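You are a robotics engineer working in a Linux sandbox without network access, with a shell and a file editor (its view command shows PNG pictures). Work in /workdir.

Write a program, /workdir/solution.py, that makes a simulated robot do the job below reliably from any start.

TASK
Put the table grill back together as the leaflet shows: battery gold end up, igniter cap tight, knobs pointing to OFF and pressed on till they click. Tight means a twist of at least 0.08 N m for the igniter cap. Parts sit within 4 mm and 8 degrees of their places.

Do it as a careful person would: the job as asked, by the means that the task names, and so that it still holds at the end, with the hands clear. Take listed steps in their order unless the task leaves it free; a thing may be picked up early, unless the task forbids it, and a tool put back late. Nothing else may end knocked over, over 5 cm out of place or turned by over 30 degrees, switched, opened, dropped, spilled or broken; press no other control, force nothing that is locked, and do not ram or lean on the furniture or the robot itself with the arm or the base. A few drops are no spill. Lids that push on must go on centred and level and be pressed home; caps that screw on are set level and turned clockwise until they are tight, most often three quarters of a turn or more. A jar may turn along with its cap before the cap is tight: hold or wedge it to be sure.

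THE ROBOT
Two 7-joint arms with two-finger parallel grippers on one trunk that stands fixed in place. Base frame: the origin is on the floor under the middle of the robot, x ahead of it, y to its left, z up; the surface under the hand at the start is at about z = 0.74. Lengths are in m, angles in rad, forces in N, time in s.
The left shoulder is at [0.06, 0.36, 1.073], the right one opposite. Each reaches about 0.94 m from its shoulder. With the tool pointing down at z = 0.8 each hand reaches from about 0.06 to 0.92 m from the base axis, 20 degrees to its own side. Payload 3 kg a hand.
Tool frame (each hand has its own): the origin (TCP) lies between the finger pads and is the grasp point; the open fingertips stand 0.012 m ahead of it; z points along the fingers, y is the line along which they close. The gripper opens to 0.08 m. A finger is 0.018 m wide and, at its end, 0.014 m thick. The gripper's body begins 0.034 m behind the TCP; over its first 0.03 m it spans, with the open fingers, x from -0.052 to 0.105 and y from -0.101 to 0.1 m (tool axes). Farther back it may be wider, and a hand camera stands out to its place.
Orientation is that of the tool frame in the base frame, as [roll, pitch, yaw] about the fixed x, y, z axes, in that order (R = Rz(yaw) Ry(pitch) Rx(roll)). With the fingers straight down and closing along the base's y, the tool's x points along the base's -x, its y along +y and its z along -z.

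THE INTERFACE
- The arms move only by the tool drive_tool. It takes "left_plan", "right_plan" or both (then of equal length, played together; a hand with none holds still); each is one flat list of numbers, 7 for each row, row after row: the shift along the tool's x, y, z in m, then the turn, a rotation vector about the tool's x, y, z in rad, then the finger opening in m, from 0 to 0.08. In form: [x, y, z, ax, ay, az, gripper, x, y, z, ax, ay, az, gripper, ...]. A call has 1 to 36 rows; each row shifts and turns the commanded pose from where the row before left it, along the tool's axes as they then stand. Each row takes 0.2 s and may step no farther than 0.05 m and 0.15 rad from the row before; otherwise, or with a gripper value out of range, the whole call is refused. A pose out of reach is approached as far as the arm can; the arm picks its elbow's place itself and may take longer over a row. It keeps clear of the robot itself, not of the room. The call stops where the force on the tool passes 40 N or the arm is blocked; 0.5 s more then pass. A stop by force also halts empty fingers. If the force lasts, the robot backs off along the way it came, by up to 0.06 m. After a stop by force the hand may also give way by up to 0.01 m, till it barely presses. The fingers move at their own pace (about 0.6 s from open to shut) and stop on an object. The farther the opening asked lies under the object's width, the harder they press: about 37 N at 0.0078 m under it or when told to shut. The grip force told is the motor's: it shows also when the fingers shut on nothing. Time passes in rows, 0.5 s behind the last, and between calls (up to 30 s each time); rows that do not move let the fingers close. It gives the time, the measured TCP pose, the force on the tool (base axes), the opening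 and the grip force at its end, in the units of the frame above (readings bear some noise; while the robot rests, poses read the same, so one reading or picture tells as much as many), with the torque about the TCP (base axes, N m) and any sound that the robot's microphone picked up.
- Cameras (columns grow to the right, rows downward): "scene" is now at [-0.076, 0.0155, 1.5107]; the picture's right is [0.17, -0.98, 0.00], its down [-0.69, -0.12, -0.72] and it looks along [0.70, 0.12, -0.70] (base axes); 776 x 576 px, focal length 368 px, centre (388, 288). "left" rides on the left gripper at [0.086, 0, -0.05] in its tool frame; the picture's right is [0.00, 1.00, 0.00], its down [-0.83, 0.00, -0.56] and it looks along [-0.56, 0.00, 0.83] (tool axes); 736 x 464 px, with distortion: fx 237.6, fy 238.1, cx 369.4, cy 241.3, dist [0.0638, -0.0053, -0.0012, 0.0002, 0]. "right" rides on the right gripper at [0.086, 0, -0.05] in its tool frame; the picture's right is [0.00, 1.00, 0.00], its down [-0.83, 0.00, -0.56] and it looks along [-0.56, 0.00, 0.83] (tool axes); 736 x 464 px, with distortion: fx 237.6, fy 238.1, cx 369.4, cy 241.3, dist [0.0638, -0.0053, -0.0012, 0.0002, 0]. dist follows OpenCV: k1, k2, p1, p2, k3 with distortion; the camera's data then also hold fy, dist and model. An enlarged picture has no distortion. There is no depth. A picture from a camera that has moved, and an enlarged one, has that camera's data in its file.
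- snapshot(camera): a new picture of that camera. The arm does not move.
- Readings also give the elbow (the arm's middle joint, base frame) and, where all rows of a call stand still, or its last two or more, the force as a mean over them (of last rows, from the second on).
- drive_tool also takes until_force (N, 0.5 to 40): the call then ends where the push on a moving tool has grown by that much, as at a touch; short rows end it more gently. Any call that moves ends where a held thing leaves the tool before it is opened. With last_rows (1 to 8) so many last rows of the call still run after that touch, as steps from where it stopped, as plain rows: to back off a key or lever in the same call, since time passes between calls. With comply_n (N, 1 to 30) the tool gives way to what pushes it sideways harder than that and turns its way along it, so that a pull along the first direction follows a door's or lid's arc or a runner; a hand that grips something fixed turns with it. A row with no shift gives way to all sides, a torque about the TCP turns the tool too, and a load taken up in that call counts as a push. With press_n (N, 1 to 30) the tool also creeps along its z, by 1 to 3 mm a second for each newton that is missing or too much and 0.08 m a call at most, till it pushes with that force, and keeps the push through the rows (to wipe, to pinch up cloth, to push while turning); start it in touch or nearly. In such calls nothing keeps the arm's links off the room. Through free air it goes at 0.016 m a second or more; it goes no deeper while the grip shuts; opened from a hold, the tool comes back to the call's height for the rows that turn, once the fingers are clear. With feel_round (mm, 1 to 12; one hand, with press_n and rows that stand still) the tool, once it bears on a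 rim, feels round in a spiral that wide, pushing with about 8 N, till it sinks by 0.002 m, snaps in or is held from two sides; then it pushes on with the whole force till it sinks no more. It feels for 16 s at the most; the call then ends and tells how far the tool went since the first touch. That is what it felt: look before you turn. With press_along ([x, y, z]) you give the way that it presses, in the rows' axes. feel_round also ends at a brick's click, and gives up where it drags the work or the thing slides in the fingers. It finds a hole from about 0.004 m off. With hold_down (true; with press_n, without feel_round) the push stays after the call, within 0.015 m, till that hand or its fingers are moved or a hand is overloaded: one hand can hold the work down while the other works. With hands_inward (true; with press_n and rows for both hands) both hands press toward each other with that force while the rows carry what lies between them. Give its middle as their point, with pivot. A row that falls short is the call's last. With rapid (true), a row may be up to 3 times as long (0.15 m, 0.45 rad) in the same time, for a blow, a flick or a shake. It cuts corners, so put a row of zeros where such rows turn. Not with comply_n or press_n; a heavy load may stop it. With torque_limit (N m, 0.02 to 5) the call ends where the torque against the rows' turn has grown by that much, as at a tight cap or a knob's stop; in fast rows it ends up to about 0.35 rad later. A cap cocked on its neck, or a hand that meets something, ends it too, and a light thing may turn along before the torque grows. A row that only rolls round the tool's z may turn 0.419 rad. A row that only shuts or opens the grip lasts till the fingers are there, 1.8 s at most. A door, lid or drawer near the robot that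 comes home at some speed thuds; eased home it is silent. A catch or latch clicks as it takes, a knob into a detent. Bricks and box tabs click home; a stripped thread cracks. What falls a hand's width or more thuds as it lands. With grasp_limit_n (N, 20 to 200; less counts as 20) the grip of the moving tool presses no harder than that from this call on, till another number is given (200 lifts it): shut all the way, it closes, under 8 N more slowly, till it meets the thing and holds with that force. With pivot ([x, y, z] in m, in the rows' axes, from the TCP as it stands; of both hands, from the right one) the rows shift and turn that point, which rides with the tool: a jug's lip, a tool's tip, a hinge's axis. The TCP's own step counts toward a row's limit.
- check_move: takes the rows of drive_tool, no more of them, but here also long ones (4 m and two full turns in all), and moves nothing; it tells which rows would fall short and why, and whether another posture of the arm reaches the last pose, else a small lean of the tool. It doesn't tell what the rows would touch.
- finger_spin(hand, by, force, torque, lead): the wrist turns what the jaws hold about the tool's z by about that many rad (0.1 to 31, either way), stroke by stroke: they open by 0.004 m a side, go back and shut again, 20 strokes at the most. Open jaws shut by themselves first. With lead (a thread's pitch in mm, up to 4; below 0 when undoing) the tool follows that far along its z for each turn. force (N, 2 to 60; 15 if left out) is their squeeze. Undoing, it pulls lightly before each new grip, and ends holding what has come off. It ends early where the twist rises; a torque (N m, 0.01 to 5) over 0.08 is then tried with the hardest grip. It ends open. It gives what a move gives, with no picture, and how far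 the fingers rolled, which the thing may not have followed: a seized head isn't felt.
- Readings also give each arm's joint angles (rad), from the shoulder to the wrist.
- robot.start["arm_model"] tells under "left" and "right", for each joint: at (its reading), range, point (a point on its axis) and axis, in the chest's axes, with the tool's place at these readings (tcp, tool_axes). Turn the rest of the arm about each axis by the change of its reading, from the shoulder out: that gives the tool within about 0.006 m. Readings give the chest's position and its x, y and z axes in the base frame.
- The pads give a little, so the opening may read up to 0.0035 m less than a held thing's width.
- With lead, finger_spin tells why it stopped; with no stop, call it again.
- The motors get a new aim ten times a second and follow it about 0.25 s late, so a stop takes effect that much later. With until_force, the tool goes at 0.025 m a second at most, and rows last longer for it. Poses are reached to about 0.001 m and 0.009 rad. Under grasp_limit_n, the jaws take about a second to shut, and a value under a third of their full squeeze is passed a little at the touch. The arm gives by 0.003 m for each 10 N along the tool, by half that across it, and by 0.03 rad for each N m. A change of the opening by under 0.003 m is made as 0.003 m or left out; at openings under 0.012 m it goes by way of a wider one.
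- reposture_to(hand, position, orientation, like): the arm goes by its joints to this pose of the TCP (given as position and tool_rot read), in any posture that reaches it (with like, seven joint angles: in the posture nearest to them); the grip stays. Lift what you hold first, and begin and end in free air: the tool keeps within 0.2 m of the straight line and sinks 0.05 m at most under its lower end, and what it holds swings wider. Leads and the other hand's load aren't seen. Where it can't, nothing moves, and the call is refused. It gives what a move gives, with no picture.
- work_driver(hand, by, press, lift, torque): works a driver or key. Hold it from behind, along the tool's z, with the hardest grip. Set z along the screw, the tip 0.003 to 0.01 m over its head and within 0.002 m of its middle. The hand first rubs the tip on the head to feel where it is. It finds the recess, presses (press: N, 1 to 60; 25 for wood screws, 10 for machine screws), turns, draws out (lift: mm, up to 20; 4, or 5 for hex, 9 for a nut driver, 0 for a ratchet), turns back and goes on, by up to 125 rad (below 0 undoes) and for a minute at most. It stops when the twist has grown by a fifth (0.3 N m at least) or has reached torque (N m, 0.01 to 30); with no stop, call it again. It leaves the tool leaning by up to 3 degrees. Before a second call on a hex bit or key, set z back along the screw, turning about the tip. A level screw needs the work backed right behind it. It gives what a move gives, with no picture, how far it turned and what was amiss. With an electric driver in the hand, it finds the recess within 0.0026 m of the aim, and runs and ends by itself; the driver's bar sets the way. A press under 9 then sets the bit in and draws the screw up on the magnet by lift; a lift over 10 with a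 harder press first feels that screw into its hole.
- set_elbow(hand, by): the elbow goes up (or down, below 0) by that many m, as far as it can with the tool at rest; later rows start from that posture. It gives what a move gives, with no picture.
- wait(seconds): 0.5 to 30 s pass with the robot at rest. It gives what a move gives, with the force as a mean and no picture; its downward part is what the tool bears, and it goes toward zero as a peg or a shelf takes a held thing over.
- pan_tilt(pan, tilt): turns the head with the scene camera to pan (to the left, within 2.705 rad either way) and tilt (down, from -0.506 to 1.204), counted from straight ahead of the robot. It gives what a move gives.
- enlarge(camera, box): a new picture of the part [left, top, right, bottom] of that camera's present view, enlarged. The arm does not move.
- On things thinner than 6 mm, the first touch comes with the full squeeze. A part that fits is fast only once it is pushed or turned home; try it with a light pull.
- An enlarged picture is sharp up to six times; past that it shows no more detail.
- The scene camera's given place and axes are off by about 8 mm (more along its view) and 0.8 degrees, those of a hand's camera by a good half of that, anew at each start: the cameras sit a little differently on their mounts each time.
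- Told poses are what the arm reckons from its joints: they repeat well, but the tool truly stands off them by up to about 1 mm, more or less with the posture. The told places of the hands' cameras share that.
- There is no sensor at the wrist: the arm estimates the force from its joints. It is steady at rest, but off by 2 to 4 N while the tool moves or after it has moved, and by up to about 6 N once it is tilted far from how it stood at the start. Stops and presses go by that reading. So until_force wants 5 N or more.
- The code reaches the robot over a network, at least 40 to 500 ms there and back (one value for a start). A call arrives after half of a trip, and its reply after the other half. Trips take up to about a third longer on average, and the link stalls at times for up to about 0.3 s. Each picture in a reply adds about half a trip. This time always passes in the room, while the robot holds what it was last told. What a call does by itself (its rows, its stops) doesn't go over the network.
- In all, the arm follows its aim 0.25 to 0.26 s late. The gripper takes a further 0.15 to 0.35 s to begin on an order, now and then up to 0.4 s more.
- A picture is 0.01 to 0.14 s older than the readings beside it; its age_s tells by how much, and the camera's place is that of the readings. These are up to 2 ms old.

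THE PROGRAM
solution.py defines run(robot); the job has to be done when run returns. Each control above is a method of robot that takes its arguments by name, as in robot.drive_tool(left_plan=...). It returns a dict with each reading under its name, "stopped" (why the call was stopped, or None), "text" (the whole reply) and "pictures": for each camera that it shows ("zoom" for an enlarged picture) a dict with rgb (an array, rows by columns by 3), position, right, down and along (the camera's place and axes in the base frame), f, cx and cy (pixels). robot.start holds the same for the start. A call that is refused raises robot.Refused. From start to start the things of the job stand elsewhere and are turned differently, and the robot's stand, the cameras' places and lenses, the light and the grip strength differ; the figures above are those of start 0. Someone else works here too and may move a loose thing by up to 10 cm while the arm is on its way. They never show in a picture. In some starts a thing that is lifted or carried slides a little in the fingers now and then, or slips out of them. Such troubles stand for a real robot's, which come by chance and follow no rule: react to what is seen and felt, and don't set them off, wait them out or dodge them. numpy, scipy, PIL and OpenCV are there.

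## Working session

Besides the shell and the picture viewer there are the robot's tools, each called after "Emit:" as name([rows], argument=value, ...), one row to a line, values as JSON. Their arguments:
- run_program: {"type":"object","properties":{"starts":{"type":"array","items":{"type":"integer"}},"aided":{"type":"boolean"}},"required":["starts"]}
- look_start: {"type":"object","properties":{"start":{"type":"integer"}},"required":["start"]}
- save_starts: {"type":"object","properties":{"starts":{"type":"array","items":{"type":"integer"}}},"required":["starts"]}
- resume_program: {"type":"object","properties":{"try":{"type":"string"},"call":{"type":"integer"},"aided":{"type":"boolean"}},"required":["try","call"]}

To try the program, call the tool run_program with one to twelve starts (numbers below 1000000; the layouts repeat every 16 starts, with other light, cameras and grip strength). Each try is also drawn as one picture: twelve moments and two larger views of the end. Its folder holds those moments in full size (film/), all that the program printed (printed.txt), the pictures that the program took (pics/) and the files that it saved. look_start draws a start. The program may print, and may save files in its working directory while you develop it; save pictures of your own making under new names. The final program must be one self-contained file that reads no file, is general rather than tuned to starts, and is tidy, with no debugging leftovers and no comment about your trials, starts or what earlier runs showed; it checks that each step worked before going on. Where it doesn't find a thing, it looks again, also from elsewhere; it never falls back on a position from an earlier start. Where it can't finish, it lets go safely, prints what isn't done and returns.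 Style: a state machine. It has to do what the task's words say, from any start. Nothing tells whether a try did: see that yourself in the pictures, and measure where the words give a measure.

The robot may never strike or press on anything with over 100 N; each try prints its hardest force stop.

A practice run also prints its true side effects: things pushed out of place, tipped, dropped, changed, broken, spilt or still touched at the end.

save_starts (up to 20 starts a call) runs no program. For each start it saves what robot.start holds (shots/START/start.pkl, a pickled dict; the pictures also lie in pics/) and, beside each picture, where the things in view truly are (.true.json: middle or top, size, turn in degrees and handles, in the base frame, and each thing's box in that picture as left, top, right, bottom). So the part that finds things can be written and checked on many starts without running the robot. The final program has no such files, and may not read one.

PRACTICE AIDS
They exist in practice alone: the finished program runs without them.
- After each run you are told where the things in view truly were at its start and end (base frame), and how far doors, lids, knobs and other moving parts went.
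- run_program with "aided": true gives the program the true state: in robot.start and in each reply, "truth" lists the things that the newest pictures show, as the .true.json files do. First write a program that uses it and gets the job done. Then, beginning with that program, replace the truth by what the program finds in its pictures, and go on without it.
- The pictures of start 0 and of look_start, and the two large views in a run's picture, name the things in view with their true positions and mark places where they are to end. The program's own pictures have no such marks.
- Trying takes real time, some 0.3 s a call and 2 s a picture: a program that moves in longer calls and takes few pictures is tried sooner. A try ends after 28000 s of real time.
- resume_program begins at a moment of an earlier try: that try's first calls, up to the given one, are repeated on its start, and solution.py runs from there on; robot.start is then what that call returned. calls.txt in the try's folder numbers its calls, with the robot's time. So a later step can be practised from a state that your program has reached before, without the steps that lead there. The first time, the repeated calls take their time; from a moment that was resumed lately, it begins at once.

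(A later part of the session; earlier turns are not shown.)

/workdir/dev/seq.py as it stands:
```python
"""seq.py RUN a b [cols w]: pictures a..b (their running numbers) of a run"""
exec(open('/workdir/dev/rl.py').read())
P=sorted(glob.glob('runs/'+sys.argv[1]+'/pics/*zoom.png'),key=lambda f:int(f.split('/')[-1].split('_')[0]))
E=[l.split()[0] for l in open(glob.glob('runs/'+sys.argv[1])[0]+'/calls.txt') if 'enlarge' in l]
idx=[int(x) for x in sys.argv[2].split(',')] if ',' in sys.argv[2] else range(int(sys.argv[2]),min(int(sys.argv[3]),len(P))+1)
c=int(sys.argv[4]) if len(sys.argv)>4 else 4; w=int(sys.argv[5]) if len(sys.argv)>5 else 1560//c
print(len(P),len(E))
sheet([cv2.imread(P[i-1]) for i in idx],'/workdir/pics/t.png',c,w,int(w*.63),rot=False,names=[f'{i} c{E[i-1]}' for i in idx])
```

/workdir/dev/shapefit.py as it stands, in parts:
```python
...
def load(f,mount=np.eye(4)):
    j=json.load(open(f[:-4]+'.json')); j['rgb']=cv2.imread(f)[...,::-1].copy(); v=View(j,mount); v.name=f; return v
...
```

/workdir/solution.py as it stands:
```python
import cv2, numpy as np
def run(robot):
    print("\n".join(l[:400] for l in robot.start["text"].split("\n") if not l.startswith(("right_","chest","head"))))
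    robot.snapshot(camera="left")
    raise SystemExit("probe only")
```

Emit:
resume_program(try="034_start115", call=616)

```text
start 115: the program crashed; ended at 1567 s after 1 calls; force stops 0; side effects: none; picture: runs/038_start115/film.png
truly, at the start (base frame, m): table grill middle [0.743, 0.15, 0.788], turned -82.0 degrees; grease cup middle [0.897, -0.217, 0.751], turned -91.0 degrees; burner tube middle [0.645, 0.463, 0.75], turned -87.0 degrees; briquette tray middle [0.822, 0.48, 0.746], turned -86.0 degrees; cooking grate middle [0.635, 0.369, 0.757], turned -92.0 degrees; ceramic briquette middle [0.593, -0.034, 0.752], turned -98.0 degrees; ceramic briquette middle [0.693, -0.041, 0.752], turned -82.0 degrees; ceramic briquette middle [0.752, -0.033, 0.752], turned -60.0 degrees; ceramic briquette middle [0.825, -0.022, 0.752], turned -100.0 degrees; burner tube middle [0.619, 0.518, 0.75], turned -89.0 degrees; briquette tray middle [0.715, 0.609, 0.746], turned -60.0 degrees; cooking grate middle [0.869, 0.372, 0.757], turned -88.0 degrees; ceramic briquette middle [0.623, -0.141, 0.752], turned -98.0 degrees; ceramic briquette middle [0.685, -0.142, 0.752], turned -95.0 degrees; ceramic briquette middle [0.748, -0.101, 0.752], turned -92.0 degrees; ceramic briquette middle [0.829, -0.105, 0.752], turned -96.0 degrees
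truly, at the end (base frame, m): 
time: 1566.5
left_position: [0.6692, 0.4692, 0.8188]
left_tool_rot: [-3.14, -0.011, 2.136]
left_force: [-0.5, -0.2, -1.0]
left_torque: [0.06, 0.16, 0.08]
left_gripper_width: 0.0
left_gripper_force: 19.5
left_joint angles: [-0.6, 0.639, 0.436, 1.927, -0.433, 0.674, -0.899]
left_elbow: [0.285, 0.4709, 1.282]
left joints allow a turn about the tool's z of: [3.142, -3.84]
probe only
```

Emit:
resume_program(try="034_start115", call=727)

```text
start 115: the program crashed; ended at 1813 s after 1 calls; force stops 0; side effects: none; picture: runs/039_start115/film.png
truly, at the start (base frame, m): table grill middle [0.743, 0.15, 0.788], turned -82.0 degrees; grease cup middle [0.897, -0.217, 0.751], turned -91.0 degrees; burner tube middle [0.645, 0.463, 0.75], turned -87.0 degrees; briquette tray middle [0.822, 0.48, 0.746], turned -86.0 degrees; cooking grate middle [0.635, 0.369, 0.757], turned -92.0 degrees; ceramic briquette middle [0.593, -0.034, 0.752], turned -98.0 degrees; ceramic briquette middle [0.693, -0.041, 0.752], turned -82.0 degrees; ceramic briquette middle [0.752, -0.033, 0.752], turned -60.0 degrees; ceramic briquette middle [0.825, -0.022, 0.752], turned -100.0 degrees; burner tube middle [0.619, 0.518, 0.75], turned -89.0 degrees; briquette tray middle [0.715, 0.609, 0.746], turned -60.0 degrees; cooking grate middle [0.869, 0.372, 0.757], turned -88.0 degrees; ceramic briquette middle [0.623, -0.141, 0.752], turned -98.0 degrees; ceramic briquette middle [0.685, -0.142, 0.752], turned -95.0 degrees; ceramic briquette middle [0.748, -0.101, 0.752], turned -92.0 degrees; ceramic briquette middle [0.829, -0.105, 0.752], turned -96.0 degrees
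truly, at the end (base frame, m): 
time: 1812.7
left_position: [0.5, 0.8, 1.1199]
left_tool_rot: [-3.138, -0.002, -3.138]
left_force: [-1.2, 0.6, -1.7]
left_torque: [0.07, -0.16, -0.16]
left_gripper_width: 0.013
left_gripper_force: 0.0
left_joint angles: [-0.775, 0.201, -0.01, 1.681, 0.003, 1.264, -0.784]
left_elbow: [0.162, 0.4619, 1.366]
right joints allow a turn about the tool's z of: [5.76, 0.0]
probe only
```

View /workdir/runs/039_start115/film.png

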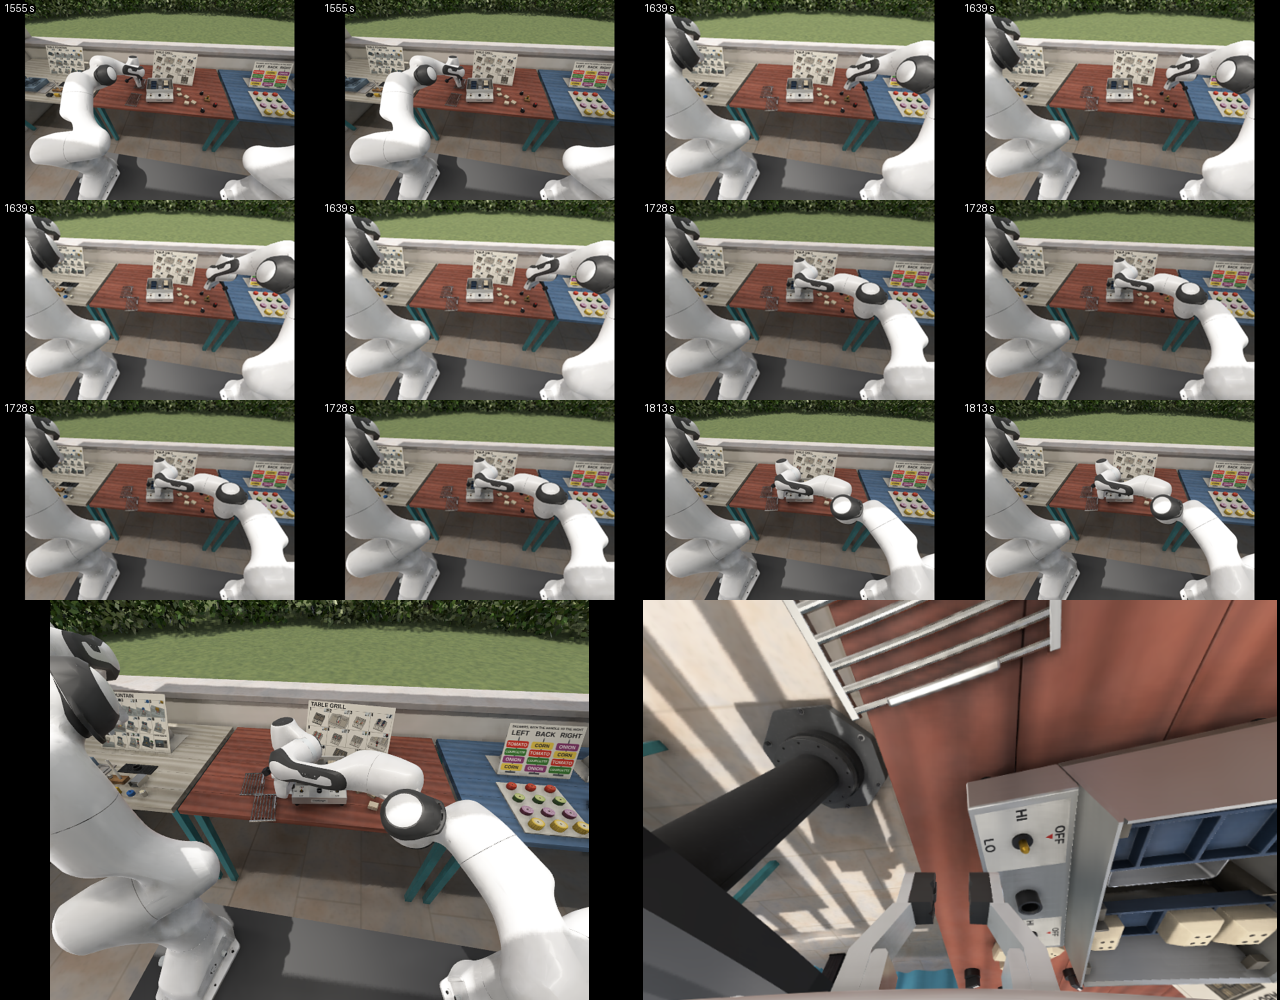

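```bash
cd /workdir; ls runs/039_start115 runs/039_start115/film; wc -l runs/039_start115/calls.txt; head -3 runs/039_start115/calls.txt; tail -3 runs/039_start115/calls.txt
```

```text
runs/039_start115:
calls.txt
film
film.png
pics
printed.txt
solution.py

runs/039_start115/film:
00_1555s.png
01_1555s.png
02_1639s.png
03_1639s.png
04_1639s.png
05_1639s.png
06_1728s.png
07_1728s.png
08_1728s.png
09_1728s.png
10_1813s.png
11_1813s.png
728 runs/039_start115/calls.txt
1 4.2 s drive_tool
2 5.9 s reposture_to
3 10.7 s drive_tool
726 1810.8 s drive_tool
727 1812.7 s drive_tool
728 1813.1 s snapshot
```

```bash
cd /workdir; cat dev/hooks.py | head -80; cat dev/x_chaos.py; cat dev/build.py; cat dev/lg.py
```

```text
# ---- DEV hooks
import pickle, time, os, traceback, copy
np.set_printoptions(precision=1, suppress=True, linewidth=220)
_L = open("log.txt", "w"); _FITS = []; _CALLS = []; _TRUTH = {}; _STATES = []; _N = dict(pic=0, call=0)
def note(*a): print(*a, file=_L, flush=True)
_SH = {id(k.shape): NAME(k) for k in ALL} | {id(TABLE_SHAPE): "table"}
_K = {NAME(k): k for k in ALL}
def _sn(shape): return _SH.get(id(shape)) or round(2e3 * abs(shape.solids[1].corners[:, 1]).min())
_fit = fit
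def fit(views, shape, pose, spans, slack=np.zeros(6), blockers=(), pivot=None):
    p, s = _fit(views, shape, pose, spans, slack, blockers, pivot)
    if traceback.extract_stack(limit=2)[0].name != "refined":
        pv = frame(apply(pose, shape.middle)) if pivot is None else pivot
        t = twist_of(inv(pv) @ p @ inv(pose) @ pv)
        note(f"   fit{len(_FITS)} pic{'+'.join(str(v.number) for v in views)} {_sn(shape)} s={s:.2f} mm", t[:3] * 1e3, "deg", t[3:] / DEG)
        _FITS.append(dict(pic=views[-1].number, views=[(v.number, inv(v.told) @ v.pose, [(_sn(a), b) for a, b in v.blockers]) for v in views], shape=_sn(shape), guess=pose, spans=spans, slack=slack, pivot=pivot, blockers=[(_sn(a), b) for a, b in blockers], pose=p, support=s))
    return p, s
_look = Camera.look
def _look2(self, *a, **k):
    v = _look(self, *a, **k); _N["pic"] += 1; v.number = _N["pic"]; return v
Camera.look = _look2
_call = Link.call
_T0 = time.time()
def _call2(self, control, **k):
    if time.process_time() > 1200 or _N["call"] > 1500 or time.time() - _T0 > 6000: raise RuntimeError(f"watchdog {time.process_time():.0f} {time.time() - _T0:.0f}")
    r = _call(self, control, **k); _N["call"] += 1
    if "left_position" in r: _CALLS.append((_N["call"], control, {a: b for a, b in r.items() if a not in ("pictures", "truth", "text")}))
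    if control == "enlarge" and "truth" in r: _TRUTH[_N["pic"] + 1] = r["truth"]
    if control not in ("enlarge",):
        h = k.get("hand") or ("left" if "left_plan" in k else "right")
        extra = [l for l in r["text"].split("\n") if not l.startswith(("left_", "right_", "time", "chest", "head", "truth"))]
        extra = [l for l in extra if l.strip()]
        opts = {a: b for a, b in k.items() if not a.endswith("plan") and a not in ("press_along", "position", "orientation", "like")}
        if control != "wait": note(f"  c{_N['call']} t{r['time']:.0f} {h[0]} {len(k.get(h + '_plan', [])) // 7 or control} {opts or ''} z={(r[h + '_position'][2] - .74) * 1e3:.1f} w={r[h + '_gripper_width'] * 1e3:.1f} F", np.array(r[h + "_force"]), f"e{r[h + '_elbow'][2]:.2f} j3={r[h + '_joint angles'][2]:.1f}", r["stopped"] or "", " | ".join(extra)[:400])
        elif "heard" in r["text"]: note("  wait", extra)
    return r
Link.call = _call2
_move = Hand.move
def _move2(self, *poses, **k):
    ok = _move(self, *poses, **k); e = (self.pose - poses[-1])[:3, 3] * 1e3; a = Rotation.from_matrix(self.pose[:3, :3] @ poses[-1][:3, :3].T).as_rotvec() * 1e3
    note("     err", e, a.round()); return ok
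Hand.move = _move2
def _show(m):
    def d(st):
        T = st.pose @ m.grip.pose; h, r, l = Rotation.from_matrix(T[:3, :3] @ FINGERS_DOWN).as_euler("ZXY", degrees=True); return f"({T[0,3]:.3f},{T[1,3]:.3f} h{h:.0f} c{st.cost:.1f})"
    h, r, l = Rotation.from_matrix(m.grip.pose[:3, :3] @ FINGERS_DOWN).as_euler("ZXY", degrees=True)
    return f"{NAME(m.thing.kind)} {m.hand[0]} w{m.grip.width*1e3:.0f} l{-l:.0f} r{r:.0f} x{m.grip.pose[0,3]*1e3:.0f} {d(m.pick)}->{d(m.place)} up{m.place.rise*1e3:.0f} {'' if m.place.seat else 'RAKE' if m.place.raked else 'TURN' if m.place.turned else 'RELAY'}"
def _snap(job):
    b = job.bench
    return dict(call=_N["call"], pic=_N["pic"], things=[(NAME(t.kind), t.pose) for t in b.things], seats=[b.things.index(s.thing) if s.thing else None for s in b.seats], outline=b.outline,
                mounts={c.name: c.mount for c in [job.scene] + [h.camera for h in job.hands.values()]}, openings={n: h.opening for n, h in job.hands.items()})
def _wrap(name):
    f = getattr(Assembly, name)
    @functools.wraps(f)
    def g(self):
        t0 = time.process_time(); m0 = self.move; note(f"{name.upper()} after call {_N['call']}")
        if name == "choose": _STATES.append(_snap(self))
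        try: return f(self)
        except Trouble as t: note("  TROUBLE", t); raise
        finally:
            if name == "choose" and self.move is not m0: note("  MOVE", _show(self.move), f"cpu {time.process_time() - t0:.0f}")
            if name in ("check_seat", "review"): note("  HOME", LOG, "drift", self.hand.drift * 1e3); LOG.clear()
            if name in ("survey", "search"): note("  missing", [k.name for k in self.bench.missing()], [l for l in LOG if not isinstance(l, str) and l[2] > 0.8], f"cpu {time.process_time() - t0:.0f}"); LOG.clear()
    setattr(Assembly, name, g)
for _n, _f in list(vars(Assembly).items()):
    if callable(_f) and _f.__code__.co_argcount == 1 and _n not in ("run", "bumped", "park", "chart_table") and not _n.startswith("_"): _wrap(_n)
RESUME = None
PATIENCE = AFTER = None
def run(robot):
    if RESUME:
        st = dict(robot.wait(seconds=0.5)); st["pictures"] = {c: robot.snapshot(camera=c)["pictures"][c] for c in ("scene", "left", "right")}; robot.start = st
    job = Assembly(robot)
    job.scene_log = LOG
    if PATIENCE: job.patience = PATIENCE
    if RESUME:
        s = pickle.loads(RESUME); b = job.bench; b.things = [Thing(_K[n], p) for n, p in s["things"]]; b.grill = b.things[0]; b.outline = s["outline"]; job.uncalibrated = []; _N["call"] = s["call"]
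        for seat, i in zip(b.seats, s["seats"]): seat.thing = None if i is None else b.things[i]
        job.scene.mount = s["mounts"]["scene"]

import random
P_DROP = {"grease cup": .4, "burner": .45, "tray": .4, "briquette": .15, "grate": .35, "battery": .6, "igniter cap": .6, "knob": .45}
_grasp = Assembly.grasp; _C = dict(row=None, rnd=None, seen=[])
def _g(self):
    _C["rnd"] = rnd = _C["rnd"] or random.Random(int(self.bench.grill.pose[0, 3] * 1e7)); k = self.thing.kind
    _C["row"] = None
    if not k.then and _C["seen"].count(k.name) < 1 + (k is BRIQUETTE) and rnd.random() < P_DROP[k.name]:
        _C["row"] = rnd.choice([2, 3, 4, 4, 5, 6, 7, 9, 12]); _C["seen"].append(k.name); note("  CHAOS planned", k.name, _C["row"])
    return _grasp(self)
_g.__name__ = "grasp"; Assembly.grasp = _g
_drive = Hand.drive
def _d(self, rows, **o):
    if _C["row"] is None or not self.holds or o: return _drive(self, rows, **o)
    n = _C["row"]
    if n > len(rows): _C["row"] -= len(rows); return _drive(self, rows, **o)
    _C["row"] = None; w = max(self.width + 0.008, 0.013)
    _drive(self, rows[:n - 1] + [r[:6] + [w] for r in rows[n - 1:n + 1]]); note("  CHAOS dropped"); _drive(self, [[0] * 6 + [w]] * 2); _drive(self, [[0] * 7]); return False
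Hand.drive = _d
PATIENCE = 32
"""build.py [final] | [resume RUN CALL] [-p N] [-x extra.py]"""
import sys,glob,pickle,re
a=sys.argv[1:]
s=''.join(open(f).read() for f in sorted(glob.glob('/workdir/src/*.py')))
if 'final' in a:
    s=''.join(l for l in s.splitlines(True) if not l.rstrip().endswith('#DEV'))
    s=re.sub(r'\n{4,}','\n\n\n',s); s=re.sub(r'\n+(# -{20})',r'\n\n\n\1',s).rstrip()+'\n'
else:
    s+=open('/workdir/dev/hooks.py').read()
    if 'resume' in a:
        i=a.index('resume'); st=[x for x in pickle.load(open(glob.glob(f'/workdir/runs/{a[i+1]}*/dev.pkl')[0],'rb'))['states'] if x['call']==int(a[i+2])][0]
        s+=f'RESUME = {pickle.dumps(st)!r}\n'
    if '-p' in a: s+=f'PATIENCE = {a[a.index("-p")+1]}\n'
    if '-x' in a: s+=open(a[a.index('-x')+1]).read()
compile(s,'solution.py','exec'); open('/workdir/solution.py','w').write(s); print(len(s.splitlines()),'lines')
"""lg.py RUN [from_call to_call]: short digest, or the full log between two calls"""
import sys,re,glob
for d in sorted(glob.glob(f'/workdir/runs/{sys.argv[1]}')):
    L=[re.sub(r' *(\| )?\w+ joints allow a turn about the tool.s z of: \[.*?\]','',l.rstrip()).replace("{'until_force': 8}",'uf').replace('. ','.0 ') for l in open(d+'/log.txt')]
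    L=[re.sub(r' +',' ',l).replace('[ ','[').replace('-0.0','0').replace('0.0','0') for l in L]
    if len(sys.argv)>2:
        a,b=map(int,sys.argv[2:4]); c=0; o=''
        for l in L:
            m=re.match(r' c(\d+) ',l) or re.search(r'after call (\d+)',l)
            if m: c=int(m[1])
            if a<=c<=b: o+=(l if l.startswith(' err') else '\n'+l[:330])
        print(o)
    else:
        print('==',d); o=''; st=''; n=0
        for l in L:
            m=re.match(r'([A-Z_]+) after call (\d+)',l)
            if m: st=m[1]; c=m[2]; n=0
            elif l.startswith(' MOVE'): o+=f'\n{c} '+re.sub(r'\(.*\)','',l[6:]).replace('briquette','briq')
            elif l.startswith(' fit') and not st.startswith('CALIB'):
                n+=1; m=re.search(r's=(\S+) mm \[(.*?)\] deg \[(.*?)\]',l); v=[float(x) for x in (m[2]+' '+m[3]).split()]
                if st=='APPROACH' and n>1: continue
                o+=f' |{st[:2]} {m[1][1:] if m[1][0]=="0" else m[1]}'+''.join(f' {k}{x:g}' for k,x in zip('xyzRPY',v) if abs(x)>=(3 if st=='APPROACH' else 1))
            elif l.startswith((' TROUBLE',' CHAOS p')) or ('heard' in l and 'snap' not in l) or ('stopped' in l and 'twist' not in l) or 'Error' in l: o+='\n   !'+l[:200]
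        print(o)
```

```bash
cd /workdir; grep -r "passed its limit" runs/*/ --include=*.txt | cut -c1-200 | sed 's/(the readings.*//' | head -40; echo; grep -r "press_n': 30" runs/*/ --include=*.txt | cut -c1-230 | head -20; grep -r "press_n': 18" runs/*/ --include=*.txt | wc -l
```

```text
runs/006_start0/printed.txt:    go t 48.9 [-0.1  0.2 10.1] [ 0.4 -2.   0.6] [0.3, -0.8, -0.9] [0.04, -0.16, -0.11] stopped in row 6 (left hand): the force on the tool passed its limit at 40 N (the rea
runs/013_start5/log.txt:  c314 t684 r 14 {'press_n': 8} z=39.5 w=4.6 F [1.8 2.1 6.4] Tz=0.04 stopped in row 5 (right hand): the force on the tool passed its limit at 40 N 
runs/013_start6/log.txt:  c257 t545 r 12 {'press_n': 8} z=38.6 w=0.0 F [0.  1.2 3.7] Tz=-0.17 stopped in row 3 (right hand): the force on the tool passed its limit at 40 N 
runs/014_start28/log.txt:  c444 t876 l 10 {'press_n': 8} z=19.5 w=0.0 F [ 1.5 -0.5  2.1] e1.12 j3=-0.5 stopped in row 3 (left hand): the force on the tool passed its limit at 40 N 
runs/015_start36/log.txt:  c89 t189 r 7  z=91.7 w=32.1 F [-0.5  0.3 -0.8] e1.12 j3=-1.9 stopped in row 7 (right hand): the force on the tool passed its limit at 48 N 
runs/017_start32/log.txt:  c1404 t2774 r 1 {'grasp_limit_n': 200} z=12.3 w=13.3 F [-0.5 -0.9  0.4] e1.20 j3=0.3 stopped in row 1 (right hand): the force on the tool passed its limit at 40 N (the readi
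runs/027_start57/log.txt:  c477 t978 l 3 {'until_force': 8} z=18.9 w=0.0 F [-0.6 -0.3  1.3] e1.27 j3=0.3 stopped in row 3 (left hand): the force on the tool passed its limit at 40 N 
runs/031_start78/log.txt:  c385 t780 l 10 {'press_n': 8} z=18.8 w=0.0 F [-1.1 -0.3 -0.2] e1.28 j3=0.3 stopped in row 1 (left hand): the force on the tool passed its limit at 40 N 
runs/032_start110/log.txt:  c512 t1111 l 5 {'until_force': 8} z=18.9 w=10.0 F [-1.9  1.5  4.2] e1.29 j3=0.3 stopped in row 5 (left hand): the force on the tool passed its limit at 40 N 
runs/032_start88/log.txt:  c424 t976 l 5 {'until_force': 8} z=19.3 w=0.7 F [-1.2  0.2 -3.4] e1.16 j3=-0.3 stopped in row 3 (left hand): the force on the tool passed its limit at 40 N 

runs/013_start0/log.txt:  c468 t945 r 10 {'press_n': 30} z=87.3 w=11.2 F [-6.5 -5.8 29.5] Tz=0.03  right joints allow a turn about the tool's z of: [1.571, -4.538] | heard: snap
runs/013_start0/log.txt:  c489 t983 r 10 {'press_n': 30} z=89.7 w=11.2 F [-9.2 -8.8 29. ] Tz=-0.02  right joints allow a turn about the tool's z of: [4.014, -1.745] | heard: snap
runs/013_start1/log.txt:  c496 t1030 r 10 {'press_n': 30} z=86.9 w=11.4 F [-11.7 -11.9  29.6] Tz=0.12  right joints allow a turn about the tool's z of: [1.396, -4.712] | heard: snap
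runs/013_start2/log.txt:  c518 t1178 r 10 {'press_n': 30} z=86.3 w=11.4 F [-9.7 -8.3 29.5] Tz=-0.31  right joints allow a turn about the tool's z of: [1.571, -5.061] | heard: snap
runs/013_start2/log.txt:  c539 t1220 r 10 {'press_n': 30} z=88.5 w=11.4 F [-14.4 -14.3  30.3] Tz=0.01  right joints allow a turn about the tool's z of: [4.014, -1.92] | heard: snap
runs/013_start5/log.txt:  c497 t1168 r 10 {'press_n': 30} z=85.8 w=11.4 F [-9.6 -9.  30.8] Tz=0.15  right joints allow a turn about the tool's z of: [1.92, -4.712] | heard: snap | stops so far: 1, the hardest at 40 N
runs/013_start8/log.txt:  c552 t1178 r 10 {'press_n': 30} z=87.2 w=11.2 F [-10.2 -12.   29.7] Tz=-0.24  right joints allow a turn about the tool's z of: [1.571, -4.712] | heard: snap
runs/014_start17/log.txt:  c519 t1299 r 10 {'press_n': 30} z=85.9 w=11.6 F [-14.2 -10.9  30.3] e1.17 j3=0.3  right joints allow a turn about the tool's z of: [1.396, -4.712] | heard: snap
runs/014_start17/log.txt:  c541 t1352 l 10 {'press_n': 30} z=89.0 w=11.6 F [-8.6  0.8 29.2] e1.31 j3=-0.1  left joints allow a turn about the tool's z of: [4.712, -2.793] | heard: snap
runs/014_start18/log.txt:  c584 t1289 r 10 {'press_n': 30} z=87.8 w=11.2 F [-12.7  -7.9  29.7] e1.24 j3=0.0  right joints allow a turn about the tool's z of: [1.571, -5.061] | heard: snap
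runs/014_start18/log.txt:  c605 t1329 r 10 {'press_n': 30} z=89.0 w=11.2 F [-15.4 -11.3  30. ] e1.11 j3=0.3  right joints allow a turn about the tool's z of: [4.014, -1.92] | heard: snap
runs/014_start22/log.txt:  c516 t1121 r 10 {'press_n': 30} z=86.9 w=11.3 F [-19.2  -8.4  29.4] e1.22 j3=0.6  right joints allow a turn about the tool's z of: [5.236, -1.396] | heard: snap
runs/014_start24/log.txt:  c611 t1341 r 10 {'press_n': 30} z=85.8 w=11.3 F [-9.3 -0.5 29.7] e1.20 j3=2.3  right joints allow a turn about the tool's z of: [2.094, -4.014] | heard: snap
runs/014_start24/log.txt:  c632 t1380 r 10 {'press_n': 30} z=86.6 w=11.3 F [-11.6  -8.1  29.3] e1.16 j3=2.5  right joints allow a turn about the tool's z of: [4.887, -1.047] | heard: snap
runs/014_start25/log.txt:  c542 t1126 r 10 {'press_n': 30} z=87.1 w=11.2 F [-12.9  -9.1  31.2] e1.20 j3=0.0  right joints allow a turn about the tool's z of: [1.571, -4.712] | heard: snap
runs/014_start26/log.txt:  c527 t1106 r 10 {'press_n': 30} z=87.6 w=11.2 F [-12.6 -10.7  28.3] e1.17 j3=0.4  right joints allow a turn about the tool's z of: [1.571, -4.712] | heard: snap
runs/014_start26/log.txt:  c549 t1150 l 10 {'press_n': 30} z=88.7 w=11.2 F [-9.4  1.3 30.1] e1.31 j3=-0.1  left joints allow a turn about the tool's z of: [4.712, -2.793] | heard: snap
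runs/014_start28/log.txt:  c590 t1254 l 10 {'press_n': 30} z=87.1 w=11.2 F [-9.   5.2 30. ] e1.28 j3=-0.3  left joints allow a turn about the tool's z of: [4.189, -2.618] | heard: snap | stops so far: 1, the hardest at 40 N
runs/014_start30/log.txt:  c657 t1528 r 10 {'press_n': 30} z=88.5 w=11.3 F [-10.9  -8.7  29.9] e1.19 j3=-0.0  right joints allow a turn about the tool's z of: [1.745, -4.538] | heard: snap
runs/014_start30/log.txt:  c679 t1578 l 10 {'press_n': 30} z=89.7 w=11.3 F [-11.    4.2  30.5] e1.32 j3=-0.2  left joints allow a turn about the tool's z of: [4.887, -2.618] | heard: snap
143
```

```bash
cd /workdir; python3 dev/build.py >/dev/null; cp solution.py /tmp/devsol.py; ls runs/034_start115/pics | head -4; cat > dev/tl.py <<'E'
"""tl.py RUN a b : timeline of a final run: calls with durations, and tool poses at pictures"""
import sys,json,glob,os,numpy as np
from scipy.spatial.transform import Rotation as R
d=glob.glob(f'/workdir/runs/{sys.argv[1]}')[0]; a,b=map(int,sys.argv[2:4])
C=[l.split() for l in open(d+'/calls.txt')]
J=sorted(glob.glob(d+'/pics/*.json')); J=[j for j in J if 'true' not in j and not os.path.basename(j).startswith('000')]
B=np.eye(4); B[:3,:3]=R.from_matrix(np.array([[0,1,0],[-.83,0,-.56],[-.56,0,.83]]).T).as_matrix(); B[:3,3]=[.086,0,-.05]
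k=0;t=0;o=''
for c in C:
    n=int(c[0]); dt=float(c[1])-t; t=float(c[1]); s=f'{n}{c[3][0]}{dt:.1f}'
    if c[3]=='enlarge':
        j=json.load(open(J[k])); k+=1
        P=np.eye(4); P[:3,:3]=R.from_matrix(np.array([j['right'],j['down'],j['along']]).T).as_matrix(); P[:3,3]=j['position']
        if P[2,3]>1.4: s+=f' P{k}:scene\n'
        else:
            T=P@np.linalg.inv(B); h,r,l=R.from_matrix(T[:3,:3]@np.diag([-1.,1,-1])).as_euler('ZXY',degrees=True)
            s+=f' P{k}:({T[0,3]:.3f},{T[1,3]:.3f},{(T[2,3]-.74)*1e3:.0f} h{h:.0f} r{r:.0f} l{-l:.0f})\n'
    if a<=n<=b and c[3]!='wait': o+=' '+s
print(o)
E
python3 dev/tl.py 034_start115 80 320
```

```text
000_left.json
000_left.png
000_right.json
000_right.png
 80d1.5 81d1.9 82d3.7 84e0.4 P25:(0.779,0.213,128 h9 r8 l0)
 86e0.4 P26:(0.779,0.213,128 h9 r8 l0)
 87d3.5 88d3.1 89d2.1 90d1.9 92e0.5 P27:(0.779,0.213,122 h8 r8 l1)
 93d6.0 95e0.5 P28:(0.636,0.464,82 h3 r-8 l0)
 96d3.5 97d2.9 98d1.5 99d1.7 100d1.5 102d3.2 104e0.4 P29:(0.679,0.432,168 h-45 r-0 l0)
 105d34.3 106e0.4 P30:scene
 107e0.9 P31:scene
 108e3.9 P32:scene
 109e4.5 P33:scene
 110e0.5 P34:scene
 111e4.1 P35:scene
 112d8.0 114e0.3 P36:(0.683,0.504,79 h-14 r0 l-35)
 116d5.6 118e0.4 P37:(0.655,0.466,170 h-90 r0 l0)
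 119d7.8 120e0.3 P38:scene
 121e0.9 P39:scene
 122e3.0 P40:scene
 123e4.3 P41:scene
 124e0.6 P42:scene
 125e3.9 P43:scene
 126d7.7 128e0.4 P44:(0.685,0.507,79 h-14 r0 l-35)
 130d6.6 132e0.3 P45:(0.643,0.556,170 h105 r-0 l-0)
 133d9.0 134e0.4 P46:scene
 135e0.8 P47:scene
 136e3.6 P48:scene
 137e4.2 P49:scene
 138e0.7 P50:scene
 139e4.1 P51:scene
 140d7.6 142e0.4 P52:(0.684,0.508,80 h-14 r0 l-35)
 144d3.5 146e0.4 P53:(0.701,0.515,169 h-0 r-0 l0)
 147d8.6 148e0.4 P54:scene
 149e0.9 P55:scene
 150e3.7 P56:scene
 151e4.3 P57:scene
 152e0.6 P58:scene
 153e3.8 P59:scene
 154d7.9 156e0.4 P60:(0.705,0.503,79 h-14 r-0 l-35)
 158d5.9 160e0.4 P61:(0.646,0.470,169 h-105 r0 l0)
 161d31.3 162r2.2 163e0.4 P62:scene
 164e0.9 P63:scene
 165e3.5 P64:scene
 166e4.0 P65:scene
 167e0.6 P66:scene
 168e3.9 P67:scene
 169d7.6 171e0.3 P68:(0.685,0.507,79 h-14 r0 l-35)
 173d6.3 175e0.6 P69:(0.655,0.559,170 h90 r-0 l-0)
 176d8.5 177e0.4 P70:scene
 178e0.9 P71:scene
 179e3.5 P72:scene
 180e4.1 P73:scene
 181e0.6 P74:scene
 182e3.9 P75:scene
 183d7.8 185e0.4 P76:(0.686,0.506,81 h-14 r-0 l-35)
 187d3.0 189e0.4 P77:(0.699,0.503,170 h-15 r0 l0)
 190d34.2 191e0.4 P78:scene
 192e0.8 P79:scene
 193e3.7 P80:scene
 194e4.3 P81:scene
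 195e0.6 P82:scene
 196e4.0 P83:scene
 197d8.2 199e0.5 P84:(0.705,0.502,80 h-13 r0 l-35)
 201d6.4 203e0.4 P85:(0.635,0.472,170 h-120 r0 l0)
 204d8.0 205e0.5 P86:scene
 206e0.8 P87:scene
 207e2.9 P88:scene
 208e4.5 P89:scene
 209e0.6 P90:scene
 210e3.9 P91:scene
 211d7.4 213e0.4 P92:(0.685,0.508,79 h-14 r0 l-40)
 215d6.1 217e0.3 P93:(0.667,0.557,170 h75 r0 l0)
 218d8.4 219e0.4 P94:scene
 220e0.9 P95:scene
 221e4.0 P96:scene
 222e4.2 P97:scene
 223e0.6 P98:scene
 224e4.3 P99:scene
 225d8.1 227e0.4 P100:(0.705,0.505,78 h-14 r0 l-35)
 228d3.3 229d3.1 230d1.5 231d1.5 233d4.8 234e0.4 P101:scene
 235e0.9 P102:scene
 236e3.5 P103:scene
 237e4.1 P104:scene
 238e0.7 P105:scene
 239e4.0 P106:scene
 240d8.0 242e0.3 P107:(0.685,0.505,80 h-15 r0 l-34)
 244d3.5 246e0.4 P108:(0.694,0.491,170 h-30 r0 l0)
 247d4.5 248e0.4 P109:scene
 249e0.8 P110:scene
 250e3.6 P111:scene
 251e4.1 P112:scene
 252e0.6 P113:scene
 253e4.1 P114:scene
 254d6.8 256e0.3 P115:(0.606,0.500,82 h-16 r-8 l0)
 258d2.7 260e0.3 P116:(0.647,0.500,170 h-0 r0 l0)
 261d8.1 262e0.5 P117:scene
 263e0.8 P118:scene
 264e2.8 P119:scene
 265e4.3 P120:scene
 266e0.7 P121:scene
 267e4.1 P122:scene
 268d7.7 270e0.4 P123:(0.651,0.487,81 h-15 r-0 l-40)
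 271d3.4 272d3.1 273d1.5 274d1.8 275d7.3 277e0.3 P124:(0.747,0.424,152 h-90 r0 l50)
 278d1.6 279d3.1 280d1.5 281d1.9 283e0.4 P125:(0.746,0.425,194 h-90 r1 l50)
 284s2.7 285d8.1 286d2.5 288e0.3 P126:(0.745,0.416,198 h89 r0 l45)
 289d3.4 290d2.9 291d1.4 292d1.9 293d8.2 294d1.2 296e0.4 P127:(0.680,0.461,41 h-45 r-0 l-45)
 297d2.3 298d2.8 299d1.5 300d1.9 302e0.4 P128:(0.686,0.455,98 h-46 r-0 l-42)
 303d4.9 305e0.4 P129:(0.651,0.492,84 h-45 r-8 l5)
 306d3.3 307d3.1 308d1.5 309d1.9 310d4.1 312e0.3 P130:(0.792,0.102,130 h8 r-8 l6)
 314e0.4 P131:(0.792,0.102,130 h8 r-8 l6)
 315d3.5 316d3.1 317d1.5 318d1.9 320e0.4 P132:(0.793,0.103,124 h8 r-8 l5)
```

```bash
cd /workdir; python3 dev/seq.py 034_start115 28,29,100,107,108,115,123,124,125,126,127,128 0 4 480
```

```text
216 216
```

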